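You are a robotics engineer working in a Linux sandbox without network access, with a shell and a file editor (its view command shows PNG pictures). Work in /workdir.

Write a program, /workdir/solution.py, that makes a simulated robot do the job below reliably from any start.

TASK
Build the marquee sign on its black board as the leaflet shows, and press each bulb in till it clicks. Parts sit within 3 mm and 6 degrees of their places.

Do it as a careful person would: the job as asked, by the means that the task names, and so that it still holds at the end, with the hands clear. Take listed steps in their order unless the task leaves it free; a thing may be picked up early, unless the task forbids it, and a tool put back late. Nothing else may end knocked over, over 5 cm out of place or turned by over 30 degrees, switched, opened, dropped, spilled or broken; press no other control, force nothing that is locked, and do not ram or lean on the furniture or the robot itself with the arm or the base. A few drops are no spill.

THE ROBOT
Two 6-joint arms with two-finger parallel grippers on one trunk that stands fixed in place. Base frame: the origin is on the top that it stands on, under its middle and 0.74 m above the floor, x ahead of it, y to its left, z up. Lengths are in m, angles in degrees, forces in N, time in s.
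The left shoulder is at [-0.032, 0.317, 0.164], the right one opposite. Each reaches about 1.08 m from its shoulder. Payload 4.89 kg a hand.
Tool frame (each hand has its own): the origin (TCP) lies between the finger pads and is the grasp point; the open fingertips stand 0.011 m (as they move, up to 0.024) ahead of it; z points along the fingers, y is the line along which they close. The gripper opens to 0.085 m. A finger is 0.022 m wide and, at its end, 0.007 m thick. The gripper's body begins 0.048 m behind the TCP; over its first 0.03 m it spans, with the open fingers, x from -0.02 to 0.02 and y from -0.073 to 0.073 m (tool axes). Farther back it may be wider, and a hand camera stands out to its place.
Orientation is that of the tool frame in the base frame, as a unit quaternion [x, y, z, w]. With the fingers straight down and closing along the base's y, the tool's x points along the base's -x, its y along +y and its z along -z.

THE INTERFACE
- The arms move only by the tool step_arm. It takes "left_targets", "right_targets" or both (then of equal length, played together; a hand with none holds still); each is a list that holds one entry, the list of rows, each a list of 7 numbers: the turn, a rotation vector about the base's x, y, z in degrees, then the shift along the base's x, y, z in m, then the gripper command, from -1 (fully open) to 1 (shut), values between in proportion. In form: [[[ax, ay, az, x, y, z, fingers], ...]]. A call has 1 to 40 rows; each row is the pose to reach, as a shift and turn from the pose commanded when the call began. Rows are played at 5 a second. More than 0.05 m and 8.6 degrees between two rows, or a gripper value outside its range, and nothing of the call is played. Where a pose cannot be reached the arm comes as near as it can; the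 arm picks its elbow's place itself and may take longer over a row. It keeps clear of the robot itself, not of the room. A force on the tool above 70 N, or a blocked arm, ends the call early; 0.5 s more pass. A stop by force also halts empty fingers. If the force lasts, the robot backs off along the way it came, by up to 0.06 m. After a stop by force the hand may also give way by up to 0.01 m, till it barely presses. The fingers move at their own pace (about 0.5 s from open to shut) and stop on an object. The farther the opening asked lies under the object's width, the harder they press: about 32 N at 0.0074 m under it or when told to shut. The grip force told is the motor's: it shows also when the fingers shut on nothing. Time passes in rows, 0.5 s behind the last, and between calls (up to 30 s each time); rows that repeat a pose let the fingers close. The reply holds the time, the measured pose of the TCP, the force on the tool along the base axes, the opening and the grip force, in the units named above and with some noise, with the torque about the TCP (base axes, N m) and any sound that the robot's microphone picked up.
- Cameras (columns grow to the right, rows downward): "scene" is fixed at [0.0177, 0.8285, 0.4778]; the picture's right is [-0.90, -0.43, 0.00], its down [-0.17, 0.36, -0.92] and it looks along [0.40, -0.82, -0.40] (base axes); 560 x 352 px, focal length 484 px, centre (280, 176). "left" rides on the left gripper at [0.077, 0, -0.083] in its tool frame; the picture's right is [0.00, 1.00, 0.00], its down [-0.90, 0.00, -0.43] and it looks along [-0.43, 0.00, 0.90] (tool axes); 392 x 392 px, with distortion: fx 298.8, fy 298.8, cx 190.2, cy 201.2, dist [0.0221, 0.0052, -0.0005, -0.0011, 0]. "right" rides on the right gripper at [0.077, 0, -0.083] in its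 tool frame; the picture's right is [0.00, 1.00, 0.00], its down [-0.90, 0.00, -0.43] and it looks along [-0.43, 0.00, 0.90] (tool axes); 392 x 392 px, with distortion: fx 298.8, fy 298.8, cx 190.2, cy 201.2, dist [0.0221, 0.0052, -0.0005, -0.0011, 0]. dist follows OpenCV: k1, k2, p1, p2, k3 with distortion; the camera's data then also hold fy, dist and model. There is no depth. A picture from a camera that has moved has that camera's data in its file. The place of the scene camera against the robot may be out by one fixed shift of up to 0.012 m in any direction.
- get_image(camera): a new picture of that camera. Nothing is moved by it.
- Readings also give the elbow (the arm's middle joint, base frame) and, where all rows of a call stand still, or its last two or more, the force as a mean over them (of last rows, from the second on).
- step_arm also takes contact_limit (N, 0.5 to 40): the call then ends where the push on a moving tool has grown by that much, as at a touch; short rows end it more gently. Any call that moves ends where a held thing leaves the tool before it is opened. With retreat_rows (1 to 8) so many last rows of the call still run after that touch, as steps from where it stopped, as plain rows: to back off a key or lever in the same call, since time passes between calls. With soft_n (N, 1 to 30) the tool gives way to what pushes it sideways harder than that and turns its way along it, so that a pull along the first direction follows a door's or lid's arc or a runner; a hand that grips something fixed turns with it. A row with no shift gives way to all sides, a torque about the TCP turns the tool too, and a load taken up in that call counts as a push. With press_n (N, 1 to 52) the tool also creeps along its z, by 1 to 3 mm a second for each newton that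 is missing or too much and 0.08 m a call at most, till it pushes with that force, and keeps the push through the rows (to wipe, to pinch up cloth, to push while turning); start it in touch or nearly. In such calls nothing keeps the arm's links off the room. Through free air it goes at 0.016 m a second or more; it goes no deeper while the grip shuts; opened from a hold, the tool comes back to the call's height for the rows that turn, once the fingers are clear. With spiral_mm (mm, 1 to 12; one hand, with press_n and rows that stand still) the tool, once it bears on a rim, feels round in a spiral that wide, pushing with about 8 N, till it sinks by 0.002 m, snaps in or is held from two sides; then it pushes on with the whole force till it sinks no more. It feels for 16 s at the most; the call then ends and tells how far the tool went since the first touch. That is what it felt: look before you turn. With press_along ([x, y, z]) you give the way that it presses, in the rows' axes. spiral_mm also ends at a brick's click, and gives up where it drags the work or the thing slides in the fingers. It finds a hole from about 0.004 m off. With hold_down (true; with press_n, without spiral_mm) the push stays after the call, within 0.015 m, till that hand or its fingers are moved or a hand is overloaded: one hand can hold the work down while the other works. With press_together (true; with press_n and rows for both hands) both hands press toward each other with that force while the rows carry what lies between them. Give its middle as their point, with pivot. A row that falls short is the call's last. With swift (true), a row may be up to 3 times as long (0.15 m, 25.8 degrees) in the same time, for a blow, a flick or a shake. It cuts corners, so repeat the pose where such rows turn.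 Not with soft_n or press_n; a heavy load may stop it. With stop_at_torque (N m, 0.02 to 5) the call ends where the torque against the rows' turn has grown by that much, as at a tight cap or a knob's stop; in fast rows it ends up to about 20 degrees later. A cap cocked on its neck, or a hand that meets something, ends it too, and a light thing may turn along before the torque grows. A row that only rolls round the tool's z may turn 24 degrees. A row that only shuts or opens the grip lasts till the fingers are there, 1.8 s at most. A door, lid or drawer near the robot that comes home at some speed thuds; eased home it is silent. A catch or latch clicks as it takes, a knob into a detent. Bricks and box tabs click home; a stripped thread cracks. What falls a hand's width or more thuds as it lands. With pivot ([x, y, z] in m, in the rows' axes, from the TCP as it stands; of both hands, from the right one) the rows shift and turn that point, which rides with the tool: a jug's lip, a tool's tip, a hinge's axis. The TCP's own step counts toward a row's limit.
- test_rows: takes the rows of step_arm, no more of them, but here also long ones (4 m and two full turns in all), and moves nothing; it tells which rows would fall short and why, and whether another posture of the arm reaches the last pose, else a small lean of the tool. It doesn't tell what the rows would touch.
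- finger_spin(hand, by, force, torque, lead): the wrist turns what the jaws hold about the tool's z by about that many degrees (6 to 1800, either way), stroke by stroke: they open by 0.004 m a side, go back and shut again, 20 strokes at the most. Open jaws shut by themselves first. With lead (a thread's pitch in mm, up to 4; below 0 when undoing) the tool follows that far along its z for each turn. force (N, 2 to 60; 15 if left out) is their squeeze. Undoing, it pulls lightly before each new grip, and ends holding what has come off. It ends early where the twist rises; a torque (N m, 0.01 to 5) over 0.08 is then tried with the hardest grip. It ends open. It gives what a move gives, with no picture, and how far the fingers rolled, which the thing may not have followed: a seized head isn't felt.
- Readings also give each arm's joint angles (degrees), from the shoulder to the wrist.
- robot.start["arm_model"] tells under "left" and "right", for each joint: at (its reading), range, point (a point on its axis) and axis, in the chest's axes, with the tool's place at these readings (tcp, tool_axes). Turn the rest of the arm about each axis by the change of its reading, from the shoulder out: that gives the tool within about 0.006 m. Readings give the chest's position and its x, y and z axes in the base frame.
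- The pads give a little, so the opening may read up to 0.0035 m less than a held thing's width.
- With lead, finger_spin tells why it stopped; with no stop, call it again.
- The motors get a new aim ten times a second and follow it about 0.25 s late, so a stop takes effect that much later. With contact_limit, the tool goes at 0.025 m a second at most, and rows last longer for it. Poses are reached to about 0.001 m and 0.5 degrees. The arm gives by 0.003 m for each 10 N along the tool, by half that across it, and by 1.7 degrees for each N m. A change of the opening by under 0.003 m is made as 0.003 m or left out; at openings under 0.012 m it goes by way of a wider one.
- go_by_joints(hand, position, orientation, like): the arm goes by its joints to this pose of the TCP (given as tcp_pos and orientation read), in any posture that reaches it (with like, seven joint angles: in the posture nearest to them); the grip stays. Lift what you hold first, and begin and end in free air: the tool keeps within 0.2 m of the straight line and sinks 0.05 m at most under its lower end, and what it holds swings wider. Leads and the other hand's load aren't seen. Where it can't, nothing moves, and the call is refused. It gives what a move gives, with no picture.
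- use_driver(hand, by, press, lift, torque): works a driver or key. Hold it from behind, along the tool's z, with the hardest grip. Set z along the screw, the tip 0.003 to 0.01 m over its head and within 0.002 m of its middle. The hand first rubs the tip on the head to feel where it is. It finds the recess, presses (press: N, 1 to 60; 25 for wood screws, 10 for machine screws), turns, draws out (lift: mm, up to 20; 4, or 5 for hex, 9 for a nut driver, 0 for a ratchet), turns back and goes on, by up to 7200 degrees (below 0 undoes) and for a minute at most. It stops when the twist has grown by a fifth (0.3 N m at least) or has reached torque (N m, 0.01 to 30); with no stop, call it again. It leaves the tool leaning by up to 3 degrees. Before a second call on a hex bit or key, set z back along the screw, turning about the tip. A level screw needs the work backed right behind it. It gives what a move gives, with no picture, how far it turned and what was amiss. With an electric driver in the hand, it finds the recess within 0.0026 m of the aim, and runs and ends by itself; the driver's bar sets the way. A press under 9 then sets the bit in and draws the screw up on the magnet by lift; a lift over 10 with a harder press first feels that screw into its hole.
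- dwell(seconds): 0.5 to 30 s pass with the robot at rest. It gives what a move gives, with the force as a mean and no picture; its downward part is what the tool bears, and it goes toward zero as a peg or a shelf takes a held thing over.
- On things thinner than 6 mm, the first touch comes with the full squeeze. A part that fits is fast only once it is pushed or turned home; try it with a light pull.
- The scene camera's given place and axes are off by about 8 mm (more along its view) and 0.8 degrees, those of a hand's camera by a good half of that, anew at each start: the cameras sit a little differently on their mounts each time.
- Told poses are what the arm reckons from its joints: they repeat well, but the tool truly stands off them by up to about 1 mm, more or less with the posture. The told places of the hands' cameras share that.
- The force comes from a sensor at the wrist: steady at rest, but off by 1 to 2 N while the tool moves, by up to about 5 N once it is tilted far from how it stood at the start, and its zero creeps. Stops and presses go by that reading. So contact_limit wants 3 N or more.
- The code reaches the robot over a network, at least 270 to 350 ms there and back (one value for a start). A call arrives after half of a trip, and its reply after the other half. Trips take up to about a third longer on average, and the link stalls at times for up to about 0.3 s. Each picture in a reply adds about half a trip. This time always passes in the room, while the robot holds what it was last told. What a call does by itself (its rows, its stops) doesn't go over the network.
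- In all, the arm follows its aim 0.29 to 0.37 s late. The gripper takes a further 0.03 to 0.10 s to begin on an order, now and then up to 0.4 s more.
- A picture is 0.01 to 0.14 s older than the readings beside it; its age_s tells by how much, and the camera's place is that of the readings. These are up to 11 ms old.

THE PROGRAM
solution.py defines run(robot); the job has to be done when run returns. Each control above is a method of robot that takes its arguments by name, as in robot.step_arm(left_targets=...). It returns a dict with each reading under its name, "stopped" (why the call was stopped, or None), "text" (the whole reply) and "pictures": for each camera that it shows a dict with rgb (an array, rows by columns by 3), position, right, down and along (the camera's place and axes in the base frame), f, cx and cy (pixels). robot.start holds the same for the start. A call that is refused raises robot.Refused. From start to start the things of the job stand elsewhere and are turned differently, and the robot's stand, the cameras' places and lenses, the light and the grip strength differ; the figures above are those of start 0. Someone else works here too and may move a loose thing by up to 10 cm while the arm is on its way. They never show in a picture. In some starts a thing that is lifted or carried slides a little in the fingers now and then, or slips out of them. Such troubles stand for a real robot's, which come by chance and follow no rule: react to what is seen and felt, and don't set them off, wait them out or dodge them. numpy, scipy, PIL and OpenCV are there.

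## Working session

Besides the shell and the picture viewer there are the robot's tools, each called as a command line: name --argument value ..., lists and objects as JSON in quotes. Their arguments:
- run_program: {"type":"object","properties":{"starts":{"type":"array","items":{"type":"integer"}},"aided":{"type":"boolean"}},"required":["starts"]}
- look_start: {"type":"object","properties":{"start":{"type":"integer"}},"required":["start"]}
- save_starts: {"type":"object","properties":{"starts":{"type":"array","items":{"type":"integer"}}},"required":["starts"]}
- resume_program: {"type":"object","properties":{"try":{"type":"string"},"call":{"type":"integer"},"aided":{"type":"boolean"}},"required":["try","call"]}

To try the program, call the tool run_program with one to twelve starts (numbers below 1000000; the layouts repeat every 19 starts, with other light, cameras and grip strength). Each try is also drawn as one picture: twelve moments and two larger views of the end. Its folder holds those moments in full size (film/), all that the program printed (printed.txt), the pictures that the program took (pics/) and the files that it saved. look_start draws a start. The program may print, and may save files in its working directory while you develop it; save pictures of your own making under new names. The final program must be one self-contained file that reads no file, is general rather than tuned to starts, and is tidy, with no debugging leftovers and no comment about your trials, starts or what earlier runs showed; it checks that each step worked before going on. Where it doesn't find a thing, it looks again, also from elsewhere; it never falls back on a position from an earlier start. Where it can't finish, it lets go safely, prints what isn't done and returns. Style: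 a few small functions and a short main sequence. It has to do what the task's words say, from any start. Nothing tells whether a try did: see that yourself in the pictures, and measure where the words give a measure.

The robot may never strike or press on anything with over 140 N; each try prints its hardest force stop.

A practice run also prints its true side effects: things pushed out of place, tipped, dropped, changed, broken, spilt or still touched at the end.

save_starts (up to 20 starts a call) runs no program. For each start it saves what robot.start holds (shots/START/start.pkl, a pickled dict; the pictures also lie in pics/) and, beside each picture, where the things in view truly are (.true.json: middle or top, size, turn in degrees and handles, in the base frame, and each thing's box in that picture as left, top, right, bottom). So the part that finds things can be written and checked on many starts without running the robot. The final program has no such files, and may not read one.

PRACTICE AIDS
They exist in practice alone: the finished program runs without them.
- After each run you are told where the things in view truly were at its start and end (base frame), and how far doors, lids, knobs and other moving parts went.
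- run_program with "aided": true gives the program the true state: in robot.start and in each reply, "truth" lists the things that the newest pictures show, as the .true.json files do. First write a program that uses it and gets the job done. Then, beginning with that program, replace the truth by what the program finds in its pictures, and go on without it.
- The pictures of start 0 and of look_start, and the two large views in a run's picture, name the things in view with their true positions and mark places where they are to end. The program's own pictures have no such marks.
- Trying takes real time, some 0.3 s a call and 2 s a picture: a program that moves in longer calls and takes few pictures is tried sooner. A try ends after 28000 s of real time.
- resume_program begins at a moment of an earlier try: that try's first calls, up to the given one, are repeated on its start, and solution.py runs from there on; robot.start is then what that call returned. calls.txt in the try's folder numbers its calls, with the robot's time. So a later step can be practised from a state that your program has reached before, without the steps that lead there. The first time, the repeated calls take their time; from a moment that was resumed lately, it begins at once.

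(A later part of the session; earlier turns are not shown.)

```bash
cd /workdir; cat parts/d_bench.py; cat parts/z_dev.py
```

```text
# ---------------------------------------------------------------- the bench: what is where, and how to get there

# The table, and the foot and the leaning pole of the robot's mast.
FIXED = [(frame(), 9.0, 9.0, 0.0), (frame(-0.03, 0, 0.1), 0.08, 0.03, 0.02),
         (frame(-0.17, 0, 0.75, pitch=-15), 0.0, 0.0, 0.03)]
# The heights at which a way across may begin and end, in the order in which they are tried.
HEIGHTS = [(z, z) for z in (0.0, 0.11, 0.15, 0.2, 0.26, 0.33, 0.4)] + [(0.11, 0.26), (0.26, 0.11), (0, 0.26), (0.26, 0)]
LOOKOUTS = [(0.38, 0.3), (0.4, 0.0), (0.38, -0.3), (0.22, 0.15), (0.22, -0.15), (0.55, 0.15), (0.55, -0.15),
            (0.3, 0.5), (0.3, -0.5), (0.6, 0.45), (0.6, -0.45)]


class Bench:
    def __init__(self, robot):
        self.robot = robot
        self.arms = [Arm(robot, "left"), Arm(robot, "right")]
        self.active = self.arms[0]
        self.board, self.rack, self.leaflet = Board(), Rack(), Leaflet()
        self.letters = [Letter(colour) for colour in PLACES]
        self.bulbs = []           # those that are not in the sign yet
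        self.mounted = []         # the letters on the board
        self.failed = []          # tool poses in which a grip has failed

    def other(self, arm):
        return self.arms[arm is self.arms[0]]

    def blocks(self, but=None):
        """Everything that is in the way; until the leaflet is found, all that is as low or as far as it."""
        if self.leaflet.pose is None:
            return FIXED + [(frame(z=0.28), 9.0, 9.0, 0.0), (frame(0.66, pitch=-90), 9.0, 9.0, 0.0)]
        blocks = FIXED + [(frame(*arm.base[:2]), 0.0, 0.0, 0.078) for arm in self.arms]
        for thing in (self.leaflet, self.board, self.rack, *self.letters, *self.bulbs):
            if thing.pose is not None and thing not in (but, self.arms[0].thing, self.arms[1].thing):
                blocks += thing.blocks()
        bare = [post for post in range(len(POSTS)) if self.letters[post // 4] not in (but, *self.mounted)]
        blocks += [(self.board.pose @ frame(*POSTS[post]), 0.007, 0.007, 0.0) for post in bare]
        return blocks + [(self.board.seat(post), 0.0, 0.0, GLOBE) for post in self.board.filled]

    def route(self, arm, start, goal, waiting, opening=None, below=0.0):
        """A free way up, across and down between two tool poses, or None.

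        Meanwhile the other hand is at the waiting pose, and the fingers may go to a new opening.
        At the goal, the hand may go on to sink by below.
        """
        if start is goal:
            return []
        blocks, others = self.blocks(), self.other(arm).balls(waiting[None])[0]

        def apart(*poses):
            return room_between(arm.balls(np.array(poses)), others).min()

        def free(poses, gap, rising):
            """A way that begins in a tight place, or just out of range, only has to open out."""
            rooms = arm.room(poses, gap, blocks, arm.load)
            rooms = rooms[np.argmax(rooms[:3] > -1):]
            escape = max(rooms[0], -0.03) - 0.004 + 0.004 * np.arange(len(rooms)) if rising else 1
            return (rooms >= np.minimum(escape, 0.012)).all() and rooms[-1] >= 0.012

        if not apart(goal, raised(goal, -below), raised(goal, -below) @ frame(z=-0.04)) > 0.035:
            return None
        for draw_in, (first, last) in itertools.product((False, True), HEIGHTS):
            across = arm.swing(raised(start, max(first - start[2, 3], 0)), raised(goal, max(last - goal[2, 3], 0)),
                               draw_in)
            if all(free(across, gap, first > 0.1) for gap in (arm.gap, opening) if gap is not None):
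                way = np.concatenate([line(start, across[0]), across[1:], line(across[-1], goal)])
                if apart(*way) > min(0.025, apart(start) - 0.003):
                    return way
        return None

    def ways(self, arm, goal, opening=None, below=0.05):
        """Three ways or None: for an arm to make room, for the other to make room, and on to the goal."""
        other = self.other(arm)
        for detour, rest in itertools.product((arm.pose, arm.rests[0]), (other.pose, *other.rests)):
            legs = ((arm, detour, goal, rest, opening, below), (other, other.pose, rest, detour),
                    (arm, arm.pose, detour, other.pose))
            ways = list(itertools.takewhile(lambda way: way is not None, (self.route(*leg) for leg in legs)))
            if len(ways) == 3:
                return ways[::-1]
        return None

    def travel(self, arm, goal, opening=None, below=0.05):
        ways = self.ways(arm, goal, opening, below)
        if ways is None:
            raise Retry("there is no free way")
        self.active = arm
        stopped = arm.follow(ways[0]) or self.other(arm).follow(ways[1]) or arm.follow(ways[2], opening)
        if stopped or not close_to(arm.pose, goal, 0.005, 3):
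            raise Retry("the hand did not get there")

    def effort(self, arm, tools):
        """How awkward tool poses are for an arm: by travel, stretch, nearness to the other and a change of arms."""
        travel = np.abs(arm.solve(tools) - arm.joints).max(1)
        stretch = np.abs(norm(tools[:, :2, 3] - arm.base[:2]) - 0.4)
        nearness = np.maximum(0.22 - norm((tools @ frame(z=-HAND))[:, :2, 3] - self.other(arm).base[:2]), 0)
        return travel + 5 * stretch + 100 * nearness + 1.5 * (arm is not self.active)

    def look(self, arm):
        return View(self.robot.get_image(camera=arm.side)["pictures"][arm.side], arm)

    def look_at(self, point, distance, arms=None, lean=0, yaw=None):
        """Look at a point from above, with the empty hand that gets there most easily."""
        options, blocks = [], self.blocks()
        turns = [(y, p) for y in range(0, 360, 20) for p in (lean, lean + 12, lean - 12, lean + 25)]
        wishes = [abs(p - lean) / 8 + (0 if yaw is None else abs((y - yaw + 180) % 360 - 180) / 10) for y, p in turns]
        cameras = np.array([frame(*point, y, -p) @ DOWN @ frame(z=-distance) for y, p in turns])
        tools = cameras @ inverse(CAMERA)
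        sights = put_balls(cameras, np.array([(0, 0, z, 0.02) for z in np.linspace(0.05, distance, 8)]))
        for arm in arms or [arm for arm in self.arms if not arm.thing]:
            foot = arm.posture(arm.solve(tools))[1]
            free = (arm.room(tools, WIDE, blocks) > 0.015) & (room_between(sights, foot) > 0)
            costs = np.where(free, wishes + self.effort(arm, tools), np.inf)
            options += [(costs[best], arm, tools[best]) for best in np.argsort(costs)[:6] if free[best]]
        for _, arm, tool in sorted(options, key=lambda option: option[0]):
            with contextlib.suppress(Retry):
                self.travel(arm, tool, WIDE, below=distance / 3)
                other, foot = self.other(arm), arm.posture(arm.joints[None])[1][0]
                return self.look(arm).without(np.vstack([other.balls(other.pose[None])[0], foot]))
        raise Retry("there is no place to look from")

    def views_of(self, spots, distance, **options):
        """One after the other, views of those spots of the table that can be looked at."""
        for spot in spots:
            with contextlib.suppress(Retry):
                yield self.look_at(np.array([*spot, 0.02]), distance, **options)

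    def lookouts(self, distance, near=None, lean=0):
        """Views of the whole table, beginning near a point."""
        if near is None:
            return self.views_of(LOOKOUTS, distance, yaw=0)
        return self.views_of([near[:2], *sorted(LOOKOUTS, key=lambda spot: norm(spot - near[:2]))], distance, lean=lean)

    def find(self, part, views=()):
        """Find a part in the views given, else from more and more places. What may be it gets a look of its own."""
        more = self.lookouts(0.42, None if part.pose is None else part.pose[:3, 3])
        for views in itertools.chain([views] if views else [], ([view] for view in more)):
            pose = recognise(part, views)
            if pose is None:
                score, rough = locate(part, views)
                closer = self.views_of([rough[:2, 3]] if score > 0.15 else [], 0.36)
                pose = next((recognise(part, [view]) for view in closer), None)
            if pose is not None:
                return self.place(part, pose)
        raise GiveUp(f"the {part.name} is not to be found")

    def place(self, part, pose):
        """Note where a part is. The letters on the board go with it."""
        if part in (self.board, self.rack):
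            pose = flattened(pose, part.height)
        for letter in self.mounted if part is self.board else ():
            letter.pose = pose @ inverse(part.pose) @ letter.pose
        part.pose = pose

    def track(self, part, view):
        """Bring a part up to date with a view. Tells whether it is still there; if not, it is found anew."""
        match = fit(part, part.pose, [view])
        if match.count > 60 and match.share < 0.55:
            self.find(part)
            return False
        if match.count > 60:
            self.place(part, match.pose)
        return True

    def inspect(self, part, distance, arms=None):
        """A close view of a part, which is brought up to date with it."""
        for _ in range(3):
            view = self.look_at(part.pose[:3, 3], distance, arms)
            if self.track(part, view):
                return view
        raise Retry(f"the {part.name} does not show well enough")

    def level(self, point):
        """The height of what a bulb would lie on there."""
        return max([0.0] + [part.pose[2, 3] for part in (self.board, self.rack, *self.letters) if part.covers(point)])

    def spot_bulbs(self, view):
        """Bring the list of bulbs up to date with what a view shows."""
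        seen = standing_bulbs(view, self.rack.pose)
        upright = [bulb.pose for bulb in seen] + [self.board.seat(post) for post in self.board.filled]
        collars = view.project(np.array([pose[:3, 3] - 0.015 * UP for pose in upright] + [10 * UP]))
        for pixel in collar_spots(view):
            point = view.on_level(pixel, PLATE + 0.011)
            if norm(collars - pixel).min() / view.focal[0] * norm(point - view.pose[:3, 3]) > 0.016:
                share, bulb = loose_bulb(view, pixel, self.level(point))
                if share > 0.55 and not any(map(bulb.overlaps, seen)):
                    seen.append(bulb)
        for old in self.bulbs:
            _, share, count = fit(old, old.pose, [view], reaches=(3, 2))
            if not any(map(old.overlaps, seen)) and (count < 45 or share > 0.35):
                seen.append(old)
        self.bulbs = seen


def calibrate(bench, arm):
    """Find how a hand's camera really sits on its mount, from views of the board from several sides."""
    board, facing = bench.board, bearing(bench.board.pose[:3, 3] - arm.base)
    sightings = []
    for end, turn, lean, distance in ((0.05, 0, 0, 0.34), (0, 80, 20, 0.29), (-0.05, 0, 35, 0.29),
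                                      (0, -80, 20, 0.29), (-0.05, -40, 5, 0.34)):
        view = bench.look_at((board.pose @ frame(end))[:3, 3], distance, [arm], lean, facing + turn)
        pose = recognise(board, [view], play=np.array([0.01, 0.01, 0.01, 0.02, 0.02, 0.05]))
        if pose is not None:
            sightings = [s for s in sightings if close_to(pose, s[1], 0.035, 4)] + [(view, pose)]
        if len(sightings) == 4:
            break
    if len(sightings) < 3:
        raise Retry("the board did not show well enough")
    start = flattened(sightings[-1][1], BOARD)
    shown = [POSTS[view.shows(put(pose, POSTS))] for view, pose in sightings]

    def misses(x):
        mount, place = offset(x[:6]), start @ offset([*x[6:8], 0, 0, 0, x[8]])
        return np.concatenate([x[:6] / 0.02] + [
            (view.project(put(place, posts), view.told @ mount) - view.project(put(pose, posts))).ravel()
            for (view, pose), posts in zip(sightings, shown)])

    best = least_squares(misses, np.zeros(9), x_scale=0.01, loss="soft_l1", f_scale=0.5)
    if np.std(best.fun) > 1.0:
        raise Retry("the views of the board disagree")
    arm.mount, board.pose = offset(best.x[:6]), start @ offset([*best.x[6:8], 0, 0, 0, best.x[8]])


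def survey(bench):
    """Find the leaflet and the board, set both cameras right, then find the letters, the rack and the bulbs."""
    for arm in bench.arms:
        arm.go(raised(arm.pose, 0.37 - arm.pose[2, 3]))
    views = list(itertools.islice(bench.lookouts(0.46), 3))
    for part in (bench.board, bench.leaflet):
        bench.find(part, views)
    for arm in (bench.active, bench.other(bench.active)):
        attempt(bench, calibrate, arm, lambda bench: bench.find(bench.board))
    for part in (bench.leaflet, bench.rack, *bench.letters):
        bench.find(part, views)
    for view in views:
        bench.spot_bulbs(view)


def attempt(bench, step, subject, recovery):
    """Do a step; after a failure, recover and do it again."""
    for failures in range(8):
        try:
            if failures:
                recovery(bench)
            return step(bench, subject)
        except (Retry, bench.robot.Refused) as trouble:
            print(f"Trouble: {trouble}.")
    raise GiveUp("one step failed again and again")




# ---- development wrapper
import pickle, time, traceback, sys
np.set_printoptions(precision=4,suppress=True,linewidth=160)
_L=[]; _R=[None]
def _say(*a):
    _L.append(f'[{len(_R[0].log)}] '+' '.join(str(x) for x in a))
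def _p(p): return f'{p[:3,3]} {Rotation.from_matrix(p[:3,:3]).as_euler("ZYX",degrees=True).round(1)}'
class _Rec:
    def __init__(s, robot):
        s._r=robot; s.start=robot.start; s.Refused=robot.Refused; s.log=[]; s.fits=[]
    def __getattr__(s, name):
        def f(**kw):
            if len(s.log)>900: raise RuntimeError('dev cap')
            rep=getattr(s._r,name)(**kw); s.log.append((name,kw,rep))
            st=str(rep.get('stopped') or '')
            if rep.get('heard') or (st and 'as much as was asked' not in st): _say('   stop:',st[:110],'| heard',rep.get('heard'))
            if 'short by' in rep.get('text',''): _say('   SHORT',[l for l in rep['text'].split('\n') if 'short by' in l][0][-110:])
            return rep
        return f
def _wrap(name,desc):
    g=globals(); f=g[name]
    def w(*a,**k):
        _say(name,desc(*a,**k)); return f(*a,**k)
    g[name]=w
_wrap('take',lambda b,p,v:f'{p.thing.name} {p.arm.side} ease {p.ease:.4f} w {p.width:.4f} sp {p.spare} at {_p(p.thing.pose)} known {len(b.bulbs)}')
_wrap('set_bulb',lambda b,p:p); _wrap('lay_down',lambda b,a:a.side); _wrap('recover',lambda b:''); _wrap('let_go',lambda a:f'{_p(a.pose@a.held)} gap {a.gap}')
_wrap('push_on_globe',lambda b,p:p); _wrap('roll_out',lambda b,u:_p(u.pose))
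_press=Arm.press
def _pr(s,force,over=None,**o):
    z=s.pose[2,3]; _press(s,force,over,**o); g=sys._getframe(1).f_locals.get('goal')
    _say(f'   press {force} {o or ""} from {(z-g[2,3])*1000:.1f} to {s.above(g)*1000:.1f} lateral {((s.pose-g)[:2,3]*1000).round(1)} gap {s.gap} clicked {s.clicked}')
Arm.press=_pr
_survey=survey
def survey(b):
    _survey(b); _say('survey bulbs',len(b.bulbs),'upright',sum(u.upright for u in b.bulbs))
    pickle.dump(dict(parts=[p.pose for p in (b.board,b.rack,b.leaflet,*b.letters)],bulbs=[u.pose for u in b.bulbs]),open('survey.pkl','wb'))
_fit=fit
def fit(thing,start,views,play=None,reaches=(8,5,3,2,2)):
    m=_fit(thing,start,views,play,reaches); who=traceback.extract_stack(limit=2)[0].name
    return _note(who,thing,start,m)
_refit=refit
def refit(thing,start,*a):
    return _note(traceback.extract_stack(limit=2)[0].name,thing,start,_refit(thing,start,*a))
def _note(who,thing,start,m):
    if who in ('take','look_past','track','check_sign','seated'):
        s,t=between(start,m.pose); _say(f'   {who} {thing.name} share {m.share:.2f} n {m.count} moved {(s*1000).round(1)} {t.round(1)}')
        _R[0].fits.append((len(_R[0].log),who,thing.name,start,m.pose,m.share,m.count))
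    return m
_find=Bench.find
def _f(s,part,views=()):
    _find(s,part,views); _say('find',part.name,_p(part.pose))
Bench.find=_f
_cal=calibrate
def calibrate(b,a):
    _cal(b,a); _say('cal',a.side,_p(a.mount),'board',_p(b.board.pose)); _R[0].fits.append((len(_R[0].log),'cal',a.side,a.mount))
_DROPS={}
_N=[0]
_travel=Bench.travel
def _tr(s,arm,goal,opening=None,below=0.05):
    if arm.thing and sys._getframe(1).f_code.co_name=='bring':
        _N[0]+=1; f=_DROPS.get(_N[0])
        if f is not None:
            ways=s.ways(arm,goal,opening,below); s.active=arm
            arm.follow(ways[0]); s.other(arm).follow(ways[1]); arm.follow(ways[2][:int(f*len(ways[2]))])
            _say('DROP',arm.thing.name,_p(arm.pose@arm.held)); arm.set_fingers(0.05); arm.set_fingers(0.0)
            raise Retry('test drop')
    return _travel(s,arm,goal,opening,below)
Bench.travel=_tr
_print=print
def print(*a):
    _say(*a); _print(f'[{len(_R[0].log)}]',*a)
_run=run
def run(robot):
    r=_R[0]=_Rec(robot); t=time.process_time()
    try: _run(r)
    except Exception: _L.append(traceback.format_exc()); _print(traceback.format_exc()[-500:])
    finally:
        pickle.dump((r.start,r.log),open('log.pkl','wb')); pickle.dump(r.fits,open('fits.pkl','wb')); open('trace.txt','w').write('\n'.join(_L)+'\n')
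        _print('cpu',round(time.process_time()-t),'calls',len(r.log),'pics',sum(l[0]=='get_image' for l in r.log))
```

```bash
cd /workdir; cat parts/a_geom.py
```

```text
"""Build the marquee sign: the three letters onto the board's posts, then a bulb into each post.

Lengths are in metres, poses are 4 x 4 matrices in the base frame.
"""
import contextlib
import copy
import itertools
from collections import namedtuple

import cv2
import numpy as np
from scipy.optimize import least_squares
from scipy.spatial.transform import Rotation


class Retry(Exception):
    """A step did not work; what it needs has to be looked at again."""


class GiveUp(Exception):
    """The job cannot be finished."""


# ---------------------------------------------------------------- poses

def frame(x=0.0, y=0.0, z=0.0, yaw=0.0, pitch=0.0):
    """The pose at x, y, z, turned about z and then about its own y (degrees)."""
    pose = np.eye(4)
    pose[:3, :3] = Rotation.from_euler("ZY", [yaw, pitch], degrees=True).as_matrix()
    pose[:3, 3] = x, y, z
    return pose


def offset(step):
    """The pose made of a shift and a rotation vector (radians)."""
    pose = frame(*step[:3])
    pose[:3, :3] = Rotation.from_rotvec(step[3:]).as_matrix()
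    return pose


def put(pose, points):
    """Points of a pose's (or of several poses') own frame in the outer frame."""
    return points @ np.swapaxes(pose[..., :3, :3], -1, -2) + pose[..., None, :3, 3]


def put_balls(poses, balls):
    """The same for balls, which are rows of x, y, z and radius."""
    points = put(poses, balls[:, :3])
    return np.concatenate([points, np.broadcast_to(balls[:, 3:], points.shape[:-1] + (1,))], -1)


def raised(pose, height):
    return frame(z=height) @ pose


def flattened(pose, height):
    """The level pose at that height which is nearest to a pose."""
    return frame(*pose[:2, 3], height, bearing(pose[:2, 0]))


def bearing(vector):
    return np.degrees(np.arctan2(vector[1], vector[0]))


def between(start, goal):
    """The shift and the rotation vector (degrees) from one pose to another, in base axes."""
    turn = Rotation.from_matrix(goal[:3, :3] @ start[:3, :3].T)
    return goal[:3, 3] - start[:3, 3], turn.as_rotvec(degrees=True)


def close_to(one, other, metres, degrees):
    shift, turn = between(one, other)
    return norm(shift) < metres and norm(turn) < degrees


def line(start, goal, metres=0.04, degrees=7.0):
    """Poses in small steps on the straight way to the goal."""
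    shift, turn = between(start, goal)
    count = 1 + int(max(norm(shift) / metres, norm(turn) / degrees))
    poses = np.array([offset([0, 0, 0, *np.radians(turn) * (k + 1) / count]) @ start for k in range(count)])
    poses[:, :3, 3] = start[:3, 3] + np.outer(np.arange(1, count + 1) / count, shift)
    return poses


def norm(vectors):
    return np.linalg.norm(vectors, axis=-1)


def unit(vectors):
    return vectors / (norm(vectors)[..., None] + 1e-12)


inverse = np.linalg.inv
UP = np.array([0.0, 0.0, 1.0])
DOWN = frame(pitch=180)


# ---------------------------------------------------------------- the parts

# Weights of red, green and blue that bring a colour out, and the share of the brightness it then has.
COLOURS = {
    "orange": ((1.0, -1.25, 0.0), 0.3),
    "purple": ((0.0, -1.0, 1.0), 0.45),
    "green": ((-0.556, 1.0, -0.444), 0.35),
    "wood": ((1.0, 0.0, -1.0), 0.25),
    "brass": ((0.0, 0.69, -1.0), 0.2),
    "white": ((0.33, 0.33, 0.33), None),
    "black": ((-0.33, -0.33, -0.33), None),
    "any": ((0.0, 0.0, 0.0), None),
}


class Shape:
    """A flat patch of one colour, made of rounded boxes (x, y, half length, half width, radius)."""

    def __init__(self, colour, solids, cuts=(), spacing=0.004):
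        self.colour, self.solids, self.cuts = colour, solids, cuts
        self.half = np.max([(abs(x) + hx, abs(y) + hy) for x, y, hx, hy, _ in solids], axis=0)
        self.edges = self.trace(spacing)

    def distance(self, points):
        """How far points lie outside the patch; negative inside."""
        def box(x, y, half_x, half_y, radius):
            out = np.abs(points[..., :2] - (x, y)) - (half_x - radius, half_y - radius)
            return norm(np.maximum(out, 0)) + np.minimum(out.max(-1), 0) - radius
        return np.max([np.min([box(*b) for b in self.solids], axis=0), *(-box(*b) for b in self.cuts)], axis=0)

    def trace(self, spacing, pixel=0.00025):
        """The outline as short segments that have the patch on their left."""
        xs, ys = (np.arange(-half - 0.001, half + 0.001, pixel) for half in self.half)
        inside = self.distance(np.dstack(np.meshgrid(xs, ys))) < pixel / 2
        edges = []
        for loop in cv2.findContours(inside.astype(np.uint8), cv2.RETR_LIST, cv2.CHAIN_APPROX_NONE)[0]:
            loop = np.c_[xs[loop[::-1, 0, 0]], ys[loop[::-1, 0, 1]], np.zeros(len(loop))]
            picks = np.linspace(0, len(loop), max(16, int(len(loop) * pixel / spacing)), endpoint=False)
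            edges.append(loop[(picks.astype(int)[:, None] + (-3, 3)) % len(loop)])
        return np.concatenate(edges)


def disc(x, y, radius):
    return x, y, radius, radius, radius


BOARD = 0.017           # thickness of the board
PLATE = 0.018           # thickness of the letters and of the bulbs' rack
POST = 0.020            # height of the posts over the board
GLOBE = 0.0128          # radius of a bulb's globe
COLLAR = 0.018          # from the globe's middle to the collar's underside
STEM = 0.030            # from the globe's middle to the stem's tip
LYING = 82              # tilt of a bulb that lies on its side
LOW = 0.012             # and the height of its globe's middle

# The letters in the leaflet's order, with their places along the board, their holes and outlines.
PLACES = {"orange": -0.11, "purple": 0.0, "green": 0.11}
B_HOLES = [(-0.0335, 0.047), (-0.0335, -0.047), (0.0335, 0.027), (0.0335, -0.027)]
O_HOLES = [(-0.0335, 0.0), (0.0, 0.0485), (0.0, -0.0485), (0.0335, 0.0)]
HOLES = {"orange": B_HOLES, "purple": O_HOLES, "green": O_HOLES}
B_OUTLINE = ([(-0.01375, 0, 0.03375, 0.0625, 0)] + [(0, y, 0.0475, 0.0375, 0.033) for y in (-0.025, 0.025)],
             [(0, y, 0.020, 0.0135, 0.0105) for y in (-0.0253, 0.0253)] + [disc(*h, 0.0087) for h in B_HOLES])
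O_OUTLINE = ([(0, 0, 0.0475, 0.0625, 0.044)],
             [(0, 0, 0.020, 0.0345, 0.019)] + [disc(*h, 0.0087) for h in O_HOLES])
POSTS = np.array([(PLACES[name] + x, y, POST) for name in PLACES for x, y in HOLES[name]])
RACK_HOLES = np.array([(x, y, 0.0) for x in (-0.087, -0.029, 0.029, 0.087) for y in (-0.058, 0.0, 0.058)])


class Part:
    """A flat part. Its frame lies in the middle of its top; it is searched for at the given height."""
    turns = range(0, 180, 3)      # at which it is searched for
    twists = (0,)                 # about its x, in radians, from which a doubtful fit is begun again

    def __init__(self, name, height, patches, details):
        self.name, self.height, self.patches, self.details = name, height, patches, details
        self.play = np.array([0.01, 0.01, 5e-4, 1e-3, 1e-3, 0.1])
        self.pose = None

    def edges(self, eye):
        return [(shape.edges, shape.colour) for shape in self.details]

    def covers(self, point):
        return self.patches[0].distance(put(inverse(self.pose), point[None]))[0] < 0

    def blocks(self):
        """The part as an obstacle: (pose of the top, half length, half width, radius) of each solid."""
        return [(self.pose @ frame(x, y), hx, hy, 0.0) for x, y, hx, hy, _ in self.patches[0].solids]


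class Letter(Part):
    turns = range(0, 360, 4)
    slip = np.outer((1, 5), (0.004, 0.004, 0.003, 0.08, 0.08, 0.08))      # its usual and utmost play in the fingers
    balls = np.array([(x, y, -PLATE / 2, 0.015) for x in np.linspace(-0.038, 0.038, 5)
                      for y in np.linspace(-0.053, 0.053, 6)])

    def __init__(self, colour):
        self.round = HOLES[colour] is O_HOLES
        shape = Shape(colour, *(O_OUTLINE if self.round else B_OUTLINE))
        super().__init__(colour + " letter", 0.03, [shape], [shape])
        self.play = np.array([0.01, 0.01, 0.01, 0.2, 0.2, 0.1])
        self.homes = np.array([frame(PLACES[colour], 0, PLATE, yaw) for yaw in (0, 180)[:1 + self.round]])


class Board(Part):
    """The black board, known by the white line round it and by those posts that have no bulb yet."""

    def __init__(self):
        border = Shape("white", [(0, 0, 0.171, 0.081, 0)], [(0, 0, 0.169, 0.079, 0)], spacing=0.008)
        super().__init__("board", BOARD, [Shape("black", [(0, 0, 0.175, 0.085, 0.005)])], [border])
        self.rim = Shape("white", [disc(0, 0, 0.007)], [disc(0, 0, 0.0042)]).edges
        self.rim[norm(self.rim) < 0.005] -= 0.0006 * UP       # the bore's mouth is bevelled
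        self.filled = set()       # the posts to which a bulb has been brought

    def edges(self, eye):
        return super().edges(eye) + [(self.rim + POSTS[post], "white")
                                     for post in range(len(POSTS)) if post not in self.filled]

    def seat(self, post):
        """The pose of a bulb that is home in a post."""
        return self.pose @ frame(*POSTS[post] + COLLAR * UP)


class Rack(Part):
    """The wooden plate in and round which the bulbs stand and lie."""

    def __init__(self):
        slab = Shape("wood", [(0, 0, 0.12, 0.09, 0.006)])
        super().__init__("rack", PLATE, [slab], [slab])

    def edges(self, eye):
        """Its outline: at the foot of the sides that face the eye, else at their top."""
        edges = self.details[0].edges
        facing = np.cross(eye - edges[:, 0], edges[:, 1] - edges[:, 0])[:, 2] > 0
        return [(edges - PLATE * UP * facing[:, None, None], "wood")]


class Leaflet(Part):
    """The leaflet on its stand, which faces the robot, known by the coloured letters in its two last pictures."""
    turns = range(-45, 46, 3)

    def __init__(self):
        pictures = {"orange": ((0.034, 0.036), (0.027, -0.097)), "purple": ((0.031, 0.0), (0.027, -0.1365)),
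                    "green": ((0.027, -0.035), (0.027, -0.176))}
        patches = [Shape(colour, [(x, y, 0.013, 0.017, 0.008) for x, y in at]) for colour, at in pictures.items()]
        super().__init__("leaflet", 0.041, patches, [])

    def blocks(self):
        """The sloping sheet, and the wall behind its stand."""
        sheet = self.pose @ frame(z=-self.height, pitch=-55) @ frame(x=0.16)
        return [(sheet, 0.165, 0.21, 0.006), (frame(self.pose[0, 3] + 0.19, pitch=-90), 9.0, 9.0, 0.0)]


class Bulb:
    """A bulb. Its frame lies in the globe's middle, with z away from the stem."""
    name = "bulb"
    twists = (0, -0.17, 0.17, -0.34, 0.34)
    slip = np.array([(3e-4, 5e-4, 0.0015, 0.1, 0.01, 1e-4), (0.0013, 0.001, 0.01, 1.0, 0.1, 1e-4)])
    balls = np.array([(0, 0, 0, GLOBE), (0, 0, -0.016, 0.0098), (0, 0, -0.023, 0.004), (0, 0, -0.027, 0.004)])
    outline = Shape("any", [disc(0, 0, GLOBE), (-0.014, 0, 0.004, 0.0094, 0), (-0.022, 0, 0.008, 0.0037, 0.0036)],
                    spacing=0.0005).edges[:, 0]       # of a lying one from above, with the stem toward -x

    def __init__(self, pose):
        self.upright = pose[2, 2] > 0.8       # then its stem is mostly hidden
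        self.pose = pose if self.upright else frame(*pose[:3, 3], bearing(pose[:2, 2]), LYING)
        # A lying bulb's own x points down: it shifts along y and z and turns about x.
        self.play = np.array([0.004, 0.004, 3e-4, 0.01, 0.01, 1e-4] if self.upright
                             else [2e-4, 0.006, 0.006, 0.3, 0.01, 1e-4])

    def edges(self, eye):
        """The outlines of globe, collar and stem that show from the eye's place."""
        sight = unit(eye)
        side = unit(np.cross(UP, sight + (1e-6, 0, 0)))
        front = np.cross(side, UP)

        def arc(centre, radius, second, first_angle, last_angle, count):
            angles = np.radians(np.linspace(first_angle, last_angle, count)[:, None, None] + [[-0.5], [0.5]]
                                * np.sign([last_angle - first_angle]))
            return centre + radius * (np.cos(angles) * side + np.sin(angles) * second)

        def flanks(radius, top, bottom):
            heights = np.linspace(top, bottom, 5)[:, None, None] + [[-1e-4], [1e-4]]
            right = heights * UP + radius * side
            return np.concatenate([right, (right - 2 * radius * side)[:, ::-1]])

        def unhidden(edges):
            point, way = edges[:, 0], unit(eye - edges[:, 0])
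            ahead = np.maximum(-(point * way).sum(1, keepdims=True), 0)
            return edges[norm(point + ahead * way) > GLOBE - 3e-4]

        shrink = GLOBE / norm(eye)
        limb = arc(sight * GLOBE * shrink, GLOBE * np.sqrt(1 - shrink ** 2), np.cross(sight, side), 0, 351, 40)
        collar = np.concatenate([arc(-COLLAR * UP, 0.0094, front * np.sign(eye[2] + COLLAR), 155, 25, 12),
                                 arc(-0.0106 * UP, 0.0073, front, 35, 145, 8), flanks(0.0094, -0.0143, -0.0175)])
        in_hand = norm(eye) < 0.125       # then the letters, which are tinted much like brass, lie behind it
        edges = [(limb[limb[:, 0, 2] > -0.009], "any"), (unhidden(collar), "any" if in_hand else "brass")]
        if abs(sight[2]) < 0.5 and not self.upright:
            edges.append((flanks(0.0037, -0.0225, -0.0265), "any"))
        return edges

    def overlaps(self, other):
        return norm(self.pose[:2, 3] - other.pose[:2, 3]) < 0.019

    def blocks(self):
        return [(frame(*ball[:3]), 0.0, 0.0, ball[3]) for ball in put_balls(self.pose, self.balls)]
```

```bash
cd /workdir; cat parts/b_vision.py; cat tmp/t7.py tmp/state.py tmp/calls.py tmp/rl.py tmp/see.py tmp/mktest.py; ls runs/024_start142 runs/024_start142/film
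```

```text
# ---------------------------------------------------------------- seeing

class View:
    """One picture of a hand's camera, with the fingers masked out."""

    def __init__(self, picture, arm):
        self.arm, self.told = arm, np.eye(4)
        self.told[:3] = np.array([picture[key] for key in ("right", "down", "along", "position")]).T
        self.focal = np.array([picture["f"], picture.get("fy", picture["f"])])
        self.centre = np.array([picture["cx"], picture["cy"]])
        self.distortion = np.array(picture.get("dist", np.zeros(5)))
        rgb = cv2.GaussianBlur(picture["rgb"].astype(np.float32), (0, 0), 0.6)
        if arm.cast is None:
            arm.cast = colour_cast(rgb)
        self.rgb = rgb / arm.cast
        self.light = np.percentile(self.rgb.mean(2), 80)
        self.clear = np.ones(rgb.shape[:2], np.float32)
        for finger in self.project(put(arm.pose, finger_rings(arm.gap))).round().astype(np.int32):
            for rings in zip(finger, finger[1:]):
                cv2.fillConvexPoly(self.clear, cv2.convexHull(np.concatenate(rings)), 0)
        self.clear = cv2.erode(self.clear, np.ones((7, 7)), borderType=cv2.BORDER_CONSTANT, borderValue=0)

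    @property
    def pose(self):
        return self.told @ self.arm.mount

    def project(self, points, pose=None):
        """The pixels of points; far outside the picture for those behind or beside the camera."""
        pose = self.pose if pose is None else pose
        local = (points - pose[:3, 3]) @ pose[:3, :3]
        x, y = np.moveaxis(np.clip(local[..., :2] / np.maximum(local[..., 2:], 1e-6), -2, 2), -1, 0)
        k1, k2, p1, p2, k3 = self.distortion
        r2 = x * x + y * y
        gain = 1 + r2 * (k1 + r2 * (k2 + r2 * k3))
        return self.centre + self.focal * np.stack([x * gain + 2 * p1 * x * y + p2 * (r2 + 2 * x * x),
                                                    y * gain + p1 * (r2 + 2 * y * y) + 2 * p2 * x * y], -1)

    def on_level(self, pixel, height):
        """The point at that height which shows at the pixel."""
        matrix = np.array([[self.focal[0], 0, self.centre[0]], [0, self.focal[1], self.centre[1]], [0, 0, 1]])
        ray = self.pose[:3, :3] @ [*cv2.undistortPoints(np.array([[pixel]]), matrix, self.distortion)[0, 0], 1]
        return self.pose[:3, 3] + ray * (height - self.pose[2, 3]) / ray[2]

    def without(self, balls):
        """This view with what lies in or behind the balls masked out."""
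        view = copy.copy(self)
        view.clear = self.clear.copy()
        depths = (balls[:, :3] - self.pose[:3, 3]) @ self.pose[:3, 2]
        for (u, v), radius, depth in zip(self.project(balls[:, :3]), balls[:, 3], depths):
            if depth > 2 * radius:
                cv2.circle(view.clear, (int(u), int(v)), int(3 + 1.15 * self.focal[0] * radius / depth), 0, -1)
        return view

    def shows(self, points):
        return sample(self.clear, self.project(points)) > 0.99

    def tint(self, colour):
        """For each pixel, from -1 to 1, whether it has that colour."""
        brightness = self.rgb.mean(2)
        if colour == "black":
            return np.clip((0.52 - brightness / self.light) / 0.12, -1, 1)
        weights, share = COLOURS[colour]
        return np.clip((self.rgb @ np.float32(weights) / (brightness + 0.05 * self.light) - share) / 0.1, -1, 1)


def sample(image, pixels):
    flat = pixels.reshape(-1, pixels.shape[-2], 2).astype(np.float32)
    return cv2.remap(image, flat, None, cv2.INTER_LINEAR).reshape(pixels.shape[:-1] + image.shape[2:])


def colour_cast(rgb):
    """The camera's tint of what is grey."""
    pixels = rgb[rgb.mean(2) > np.median(rgb)]
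    shares = pixels / pixels.mean(1, keepdims=True)
    greyness = np.ptp(shares, axis=1)
    return np.median(shares[greyness < max(0.25, np.percentile(greyness, 30))], axis=0)


def match_edges(view, thing, pose, reach):
    """Search across each edge of a thing for the edge in the picture, up to reach pixels away.

    Gives the edges' middles (in the thing's frame), their normals and the pixels found, and how plain each is.
    """
    outlines = thing.edges((inverse(pose) @ view.pose)[:3, 3])
    edges = np.concatenate([edges for edges, _ in outlines])
    weights = np.concatenate([np.tile(COLOURS[colour][0], (len(edges), 1)) for edges, colour in outlines])
    ends = view.project(put(pose, edges))
    middles, normals = ends.mean(1), unit(ends[:, 1] - ends[:, 0])[:, ::-1] * (-1, 1)
    steps = np.arange(-reach - 1, reach + 1.1, 0.5)
    profiles = sample(view.rgb, middles[:, None] + steps[:, None] * normals[:, None])
    drops, steps = profiles[:, :-2] - profiles[:, 2:], steps[1:-1]
    slopes = np.where(weights.any(1)[:, None], np.einsum("nsc,nc->ns", drops, weights), norm(drops) / 1.7)
    peaks = (slopes[:, 1:-1] >= slopes[:, :-2]) & (slopes[:, 1:-1] > slopes[:, 2:])
    best = 1 + np.argmax(peaks * slopes[:, 1:-1] * np.exp(-0.5 * (steps[1:-1] / reach) ** 2), axis=1)
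    before, top, after = (slopes[np.arange(len(best)), best + k] for k in (-1, 0, 1))
    found = steps[best] + 0.25 * np.clip((after - before) / np.maximum(2 * top - before - after, 1e-6), -1, 1)
    contrast = peaks.any(1) * top / (profiles.mean((1, 2)) + 0.25 * view.light)
    shown = sample(view.clear, middles) > 0.99
    plain = np.clip((contrast - 0.015) / 0.03, 0, 1)
    return edges.mean(1)[shown], normals[shown], (middles + found[:, None] * normals)[shown], plain[shown]


Match = namedtuple("Match", "pose share count")


def fit(thing, start, views, play=None, reaches=(8, 5, 3, 2, 2)):
    """Move a thing from a rough pose until its edges lie on those in the views.

    The play is how far off the rough pose may be along and about the thing's own axes.
    Gives the pose and, for the last view, the share of the edges in it that fit and their number.
    """
    play, state = thing.play if play is None else play, np.zeros(6)
    for reach in reaches:
        matches = [match_edges(view, thing, start @ offset(state * play), reach) for view in views]
        plain = np.concatenate([match[3] for match in matches])

        def misses(trial):
            pose = start @ offset(trial * play)
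            return np.concatenate([((view.project(put(pose, points)) - pixels) * normals).sum(1)
                                   for view, (points, normals, pixels, _) in zip(views, matches)])

        slopes = np.array([misses(state + 0.01 * axis) - misses(state) for axis in np.eye(6)]).T / 0.01
        for _ in range(4):
            miss = misses(state)
            weighted = slopes.T * plain / (1 + (miss / (0.25 * reach)) ** 2) / (0.4 * reach) ** 2
            state = state - np.linalg.solve(weighted @ slopes + np.eye(6), weighted @ miss + state)
    count = len(matches[-1][3])
    fitting = (plain * (np.abs(misses(state)) < 0.9))[len(plain) - count:]
    return Match(start @ offset(state * play), fitting.sum() / max(count, 1), count)


def refit(thing, start, views, usual, utmost, reaches):
    """The same for a thing that is seldom off by more than its usual play. A wider fit has to be clearly better."""
    near = fit(thing, start, views, usual, (6, 4, 3, 2))
    far = max((fit(thing, start @ offset([0, 0, 0, twist, 0, 0]), views, utmost, reaches)
               for twist in thing.twists), key=lambda match: match.share * match.count)
    return far if far.share * far.count > (near.share + 0.08) * near.count else near


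def locate(part, views, pixel=0.003, band=0.015):
    """Where a part's patches best match the views as seen from above: the score and the pose."""
    xs, ys = np.arange(-0.1, 0.85, pixel), np.arange(-0.75, 0.75, pixel)
    table = np.dstack([*np.meshgrid(xs, ys), np.full((len(ys), len(xs)), part.height)])
    pixels = [view.project(table) for view in views]
    seen = [sample(view.clear, at) for view, at in zip(views, pixels)]
    maps = [sum(sample(view.tint(shape.colour), at) * clear for view, at, clear in zip(views, pixels, seen))
            / np.maximum(sum(seen), 1) for shape in part.patches]
    size = int((max(norm(shape.half) for shape in part.patches) + band) / pixel)
    square = np.dstack(np.meshgrid(*[np.arange(-size, size + 1) * pixel] * 2))
    distances = [shape.distance(square) for shape in part.patches]
    inner = [(-band < d) & (d < 0) for d in distances]
    outer = [(0 < d) & (d < band) for d in distances]
    stencils = [np.float32(i / i.sum() - o / o.sum()) / (2 * len(maps)) for i, o in zip(inner, outer)]
    peaks = []
    for yaw in part.turns:
        turn = cv2.getRotationMatrix2D((size, size), -yaw, 1)
        score = sum(cv2.filter2D(np.float32(tint), -1, cv2.warpAffine(stencil, turn, stencil.shape),
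                                 borderType=cv2.BORDER_CONSTANT) for tint, stencil in zip(maps, stencils))
        _, top, _, (column, row) = cv2.minMaxLoc(score)
        peaks.append((top, frame(xs[column], ys[row], part.height, yaw)))
    return max(peaks, key=lambda peak: peak[0])


def recognise(part, views, play=None):
    """A part's pose from views that may show it anywhere, or None. Of two like turns, the last known counts."""
    score, rough = locate(part, views)
    if score < 0.28 or not part.details:
        return rough if score >= 0.28 else None
    view = max(views, key=lambda view: view.shows(put(rough, part.patches[0].edges[:, 0])).sum())
    matches = [fit(part, rough @ frame(yaw=yaw), [view], play, (24, 16, 12, 8, 5, 3, 2)[first:])
               for yaw in (0, 180) for first in (0, 1, 3)]
    last = np.zeros(3) if part.pose is None else part.pose[:3, 0]
    best = max(matches, key=lambda match: match.share + 0.04 * match.pose[:3, 0] @ last)
    return best.pose if best.share * best.count > 0.55 * sum(len(edges) for edges, _ in part.edges(UP)) else None


def standing_bulbs(view, rack):
    """The bulbs that stand in the rack's holes."""
    wood, bulbs = view.tint("wood"), []
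    for x, y, _ in RACK_HOLES:
        bulb = Bulb(rack @ frame(x, y, COLLAR))
        spots = put(bulb.pose, 0.008 * np.array([(1, 0, 0), (-1, 0, 0), (0, 1, 0), (0, -1, 0), (0, 0, 0)]))
        if view.shows(spots).all() and sample(wood, view.project(spots)).mean() < -0.2:
            pose, share, _ = fit(bulb, bulb.pose, [view], reaches=(4, 2, 2))
            if share > 0.5:
                bulbs.append(Bulb(pose))
    return bulbs


def collar_spots(view):
    """The pixels at the middles of brass patches."""
    red, green, _ = np.moveaxis(view.rgb, -1, 0)
    brass = (view.tint("brass") > 0) & (green > 0.6 * red) & (green < 0.97 * red) & (view.clear > 0)
    _, _, stats, middles = cv2.connectedComponentsWithStats(brass.astype(np.uint8))
    return middles[1:][stats[1:, cv2.CC_STAT_AREA] >= 8]


def loose_bulb(view, pixel, level):
    """The bulb on that level that best fits a collar at the pixel: its share of fitting edges and the bulb."""
    def weight(match):
        return match.share * min(match.count / 50, 1)

    collar, foot = view.on_level(pixel, level + LOW - 0.002), view.on_level(pixel, level + 0.016)
    bulbs = [Bulb(frame(*collar, yaw, LYING) @ frame(z=0.015)) for yaw in range(0, 360, 30)]
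    bulbs.append(Bulb(frame(*foot[:2] + 0.006 * unit((foot - view.pose[:3, 3])[:2]), level + STEM)))
    match = max((fit(bulb, bulb.pose, [view], reaches=(7, 4, 2)) for bulb in bulbs), key=weight)
    for _ in range(2 if match.share > 0.35 else 0):
        bulb = Bulb(match.pose)
        match = max((fit(bulb, bulb.pose @ offset([0, 0, 0, twist, 0, 0]), [view], reaches=(3, 2, 2))
                     for twist in bulb.twists[:1 if bulb.upright else None]), key=weight)
    return weight(match), Bulb(match.pose)


"""least model room along the rows of each free move, with the opening that was asked"""
from state import *
def rows_of(b,kw):
    s='left' if 'left_targets' in kw else 'right'; a=b.arms[s=='right']; R=np.array(kw[s+'_targets'][0])
    P=[]
    for r in R:
        p=offset([0,0,0,*np.radians(r[:3])])@a.pose; p[:3,3]=a.pose[:3,3]+r[3:6]; P.append(p)
    return a,np.array(P),(1-R[-1,6])/2*WIDE
run=sys.argv[1]; st,log=load(run)
for c in map(int,sys.argv[3:]):
    b=state(run,c); b.mounted=list(b.letters); b.bulbs=[]; b.board.filled=set(range(int(sys.argv[2])))
    for l in b.letters: l.pose=b.board.pose@l.homes[0]
    a,P,op=rows_of(b,log[c][1]); P=np.concatenate([line(p,q,0.012,3) for p,q in zip([a.pose,*P],P)])
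    for g in (a.gap,(a.gap+op)/2,op): print(c,round(g,3),(a.room(P,g,b.blocks())*1e3).round()[:26])
from rl import *
from job import *
def state(run,call,survey=True):
    st,log=load(run)
    class R: pass
    r=R(); r.start=st; b=Bench(r)
    for n,kw,rep in log[:call]:
        if 'left_tcp_pos' in rep:
            for a in b.arms: a.read(rep)
    if survey:
        S=pickle.load(open(glob.glob(f'/workdir/runs/{run}*')[0]+'/survey.pkl','rb'))
        for p,q in zip((b.board,b.rack,b.leaflet,*b.letters),S['parts']): p.pose=q
        b.bulbs=[Bulb(p) for p in S['bulbs']]
    return b
from rl import *
st,log=load(sys.argv[1])
for i in range(int(sys.argv[2]),min(int(sys.argv[3]),len(log))):
    n,kw,rep=log[i]
    if n=='get_image':
        print(i,'pic',kw['camera'], [(t['name'][8:14],t['centre'],t['yaw'],t['tilt']) for t in (rep.get('truth') or []) if len(sys.argv)>4 and sys.argv[4] in t['name']]); continue
    s='left' if 'left_targets' in kw else 'right'; rows=kw.get(s+'_targets',[[[0]*7]])[0]
    print(i,s,len(rows),np.round(rows[-1],4),{k:v for k,v in kw.items() if 'targets' not in k},'->',rep['time'],rep[s+'_tcp_pos'],'F',rep[s+'_contact_force'],'M',rep[s+'_moment'],'gap',rep[s+'_finger_gap'],rep[s+'_grip_force'],rep.get('stopped') or '',rep.get('heard') or '')
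"""helpers for reading logs"""
import sys,pickle,time,glob,json; sys.path.insert(0,'/workdir')
import numpy as np, cv2
np.set_printoptions(precision=4,suppress=True,linewidth=170)
def load(run):
    d=glob.glob(f'/workdir/runs/{run}*')[0]
    return pickle.load(open(d+'/log.pkl','rb'))
def pics(log):
    return [(i,kw['camera'],rep['pictures'][kw['camera']]) for i,(n,kw,rep) in enumerate(log) if n=='get_image']
def montage(ims,nc=4,sc=1.0,out='/workdir/tmp/v.png',labels=None):
    ims=[np.ascontiguousarray(cv2.resize(np.clip(i,0,255).astype(np.uint8),None,fx=sc,fy=sc,interpolation=cv2.INTER_AREA if sc<1 else cv2.INTER_CUBIC)) for i in ims]
    if labels:
        for im,l in zip(ims,labels): cv2.putText(im,str(l),(3,14),0,0.5,(255,0,0),1)
    while len(ims)%nc: ims.append(ims[0]*0)
    cv2.imwrite(out,np.vstack([np.hstack(ims[i:i+nc]) for i in range(0,len(ims),nc)])[:,:,::-1])
if __name__=='__main__':
    st,log=load(sys.argv[1]); P=pics(log); a,b=int(sys.argv[2]),int(sys.argv[3])
    P=P[a:b]; montage([p['rgb'] for _,_,p in P],int(sys.argv[5]),float(sys.argv[4]),labels=[f'{a+k}:c{i}{c[0]}' for k,(i,c,_) in enumerate(P)])
def views(run,lib=None):
    import lib as L
    st,log=load(run)
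    class R: pass
    r=R(); r.start=st; b=L.Bench(r); V=[]
    for i,(n,kw,rep) in enumerate(log):
        if n=='get_image':
            a=b.arms[kw['camera']=='right']; r.get_image=lambda camera,rep=rep: rep
            v=b.look(a); v.call=i; v.truth=rep.get('truth'); V.append(v)
        elif 'left_tcp_pos' in rep:
            for a in b.arms: a.read(rep)
    return b,V
def show(n,p):
    from scipy.spatial.transform import Rotation
    print(n,None if p is None else (p[:3,3],Rotation.from_matrix(p[:3,:3]).as_euler('ZYX',degrees=True).round(1)))
def fits(run,b=None):
    F=pickle.load(open(glob.glob(f'/workdir/runs/{run}*')[0]+'/fits.pkl','rb'))
    for f in F:
        if f[1]=='cal' and b: b.arms[f[2]=='right'].mount=f[3]
    return [f for f in F if f[1]!='cal']
def overlay(view,items,sc=3,gain=None):
    import lib as L
    im=view.rgb*(gain or 170/view.light); im=cv2.resize(np.clip(im,0,255).astype(np.uint8),None,fx=sc,fy=sc,interpolation=cv2.INTER_CUBIC)
    for thing,pose in items:
        pts,nor,pix,plain=L.match_edges(view,thing,pose,2); pr=view.project(L.put(pose,pts)) if len(pts) else []
        for q,f,w in zip(pr,pix,plain):
            ok=w>0.5 and np.linalg.norm(q-f)<0.9
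            cv2.circle(im,tuple(np.round(((q+0.5)*sc-0.5)*16).astype(int)),24,(0,255,255) if ok else (255,0,0),-1,cv2.LINE_AA,4)
    return im
"""see.py run:call ... -> zoomed pictures with the fitted outlines and the nearest true bulb"""
from state import *
ims=[]
for arg in sys.argv[1:]:
    run,call=arg.split(':'); call=int(call)
    b=state(run,call,survey=False); st,log=load(run)
    F=pickle.load(open(glob.glob(f'/workdir/runs/{run}*')[0]+'/fits.pkl','rb'))
    n,kw,rep=log[call-1]; a=b.arms[kw['camera']=='right']
    for f in F:
        if f[1]=='cal' and f[2]==a.side: a.mount=f[3]
    v=View(rep['pictures'][a.side],a); S=3; im=cv2.resize(rep['pictures'][a.side]['rgb'],None,fx=S,fy=S,interpolation=cv2.INTER_CUBIC)
    c=(196,196)
    for f in F:
        if f[0]==call and f[2]=='bulb':
            u=Bulb(f[4]); u.upright=u.upright and f[1]=='take'
            for pose,col in ((f[3],(0,0,255)),(f[4],(255,0,0))):
                for e,_ in u.edges((inverse(pose)@v.pose)[:3,3]):
                    for p in v.project(put(pose,e[:,0])): cv2.circle(im,tuple(((p+0.5)*S-0.5).round().astype(int)),1,col,-1)
            c=v.project(put(f[4],np.array([[0,0,-0.01]])))[0]
            mid=put(f[4],np.array([[0,0,-0.0086]]))[0]
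            T=[t for t in rep.get('truth') or [] if 'bulb' in t['name']]
            if T:
                t=min(T,key=lambda t:norm(t['centre']-mid)); print(arg,'fit',mid,'axis',f[4][:3,2],'true',t['centre'],t['tilt'],t['yaw'],'share',round(f[5],2))
    x,y=(np.clip(c,65,327)*S).astype(int); ims.append(im[y-195:y+195,x-195:x+195])
montage(ims,min(4,len(ims)),0.85)
import sys; sys.path.insert(0,'/workdir/tmp')
from state import *
run,body=sys.argv[1],sys.argv[2]
st,log=load(run); d=glob.glob(f'/workdir/runs/{run}*')[0]
F=pickle.load(open(d+'/fits.pkl','rb')); S=pickle.load(open(d+'/survey.pkl','rb'))
mounts={f[2]:f[3].tolist() for f in F if f[1]=='cal'}
model={s:{'point':[list(map(float,st['arm_model'][s]['point'][0]))]} for s in('left','right')}
pre=f'''

def restore(robot):
    robot.start=dict(robot.start); robot.start.update(robot.dwell(seconds=0.5)); robot.start["arm_model"]={model}; robot.start["chest position"]={list(map(float,st['chest position']))}
    b=Bench(robot)
    for a in b.arms: a.mount=np.array({mounts}[a.side]); a.opening=a.gap if a.gap>0.003 else 0.0
    for p,q in zip((b.board,b.rack,b.leaflet),{[p.tolist() for p in S['parts'][:3]]}): p.pose=np.array(q)
    for l in b.letters: l.pose=b.board.pose@l.homes[0]; b.mounted.append(l)
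    return b
'''
job=open('/workdir/parts/e_job.py').read()
open('/workdir/parts/e_test.py','w').write(job+pre+open(body).read())
runs/024_start142:
calls.txt
film
film.png
fits.pkl
log.pkl
pics
printed.txt
solution.py
survey.pkl
trace.txt

runs/024_start142/film:
00_0s.png
01_41s.png
02_92s.png
03_139s.png
04_204s.png
05_295s.png
06_376s.png
07_528s.png
08_732s.png
09_907s.png
10_1067s.png
11_1190s.png
```

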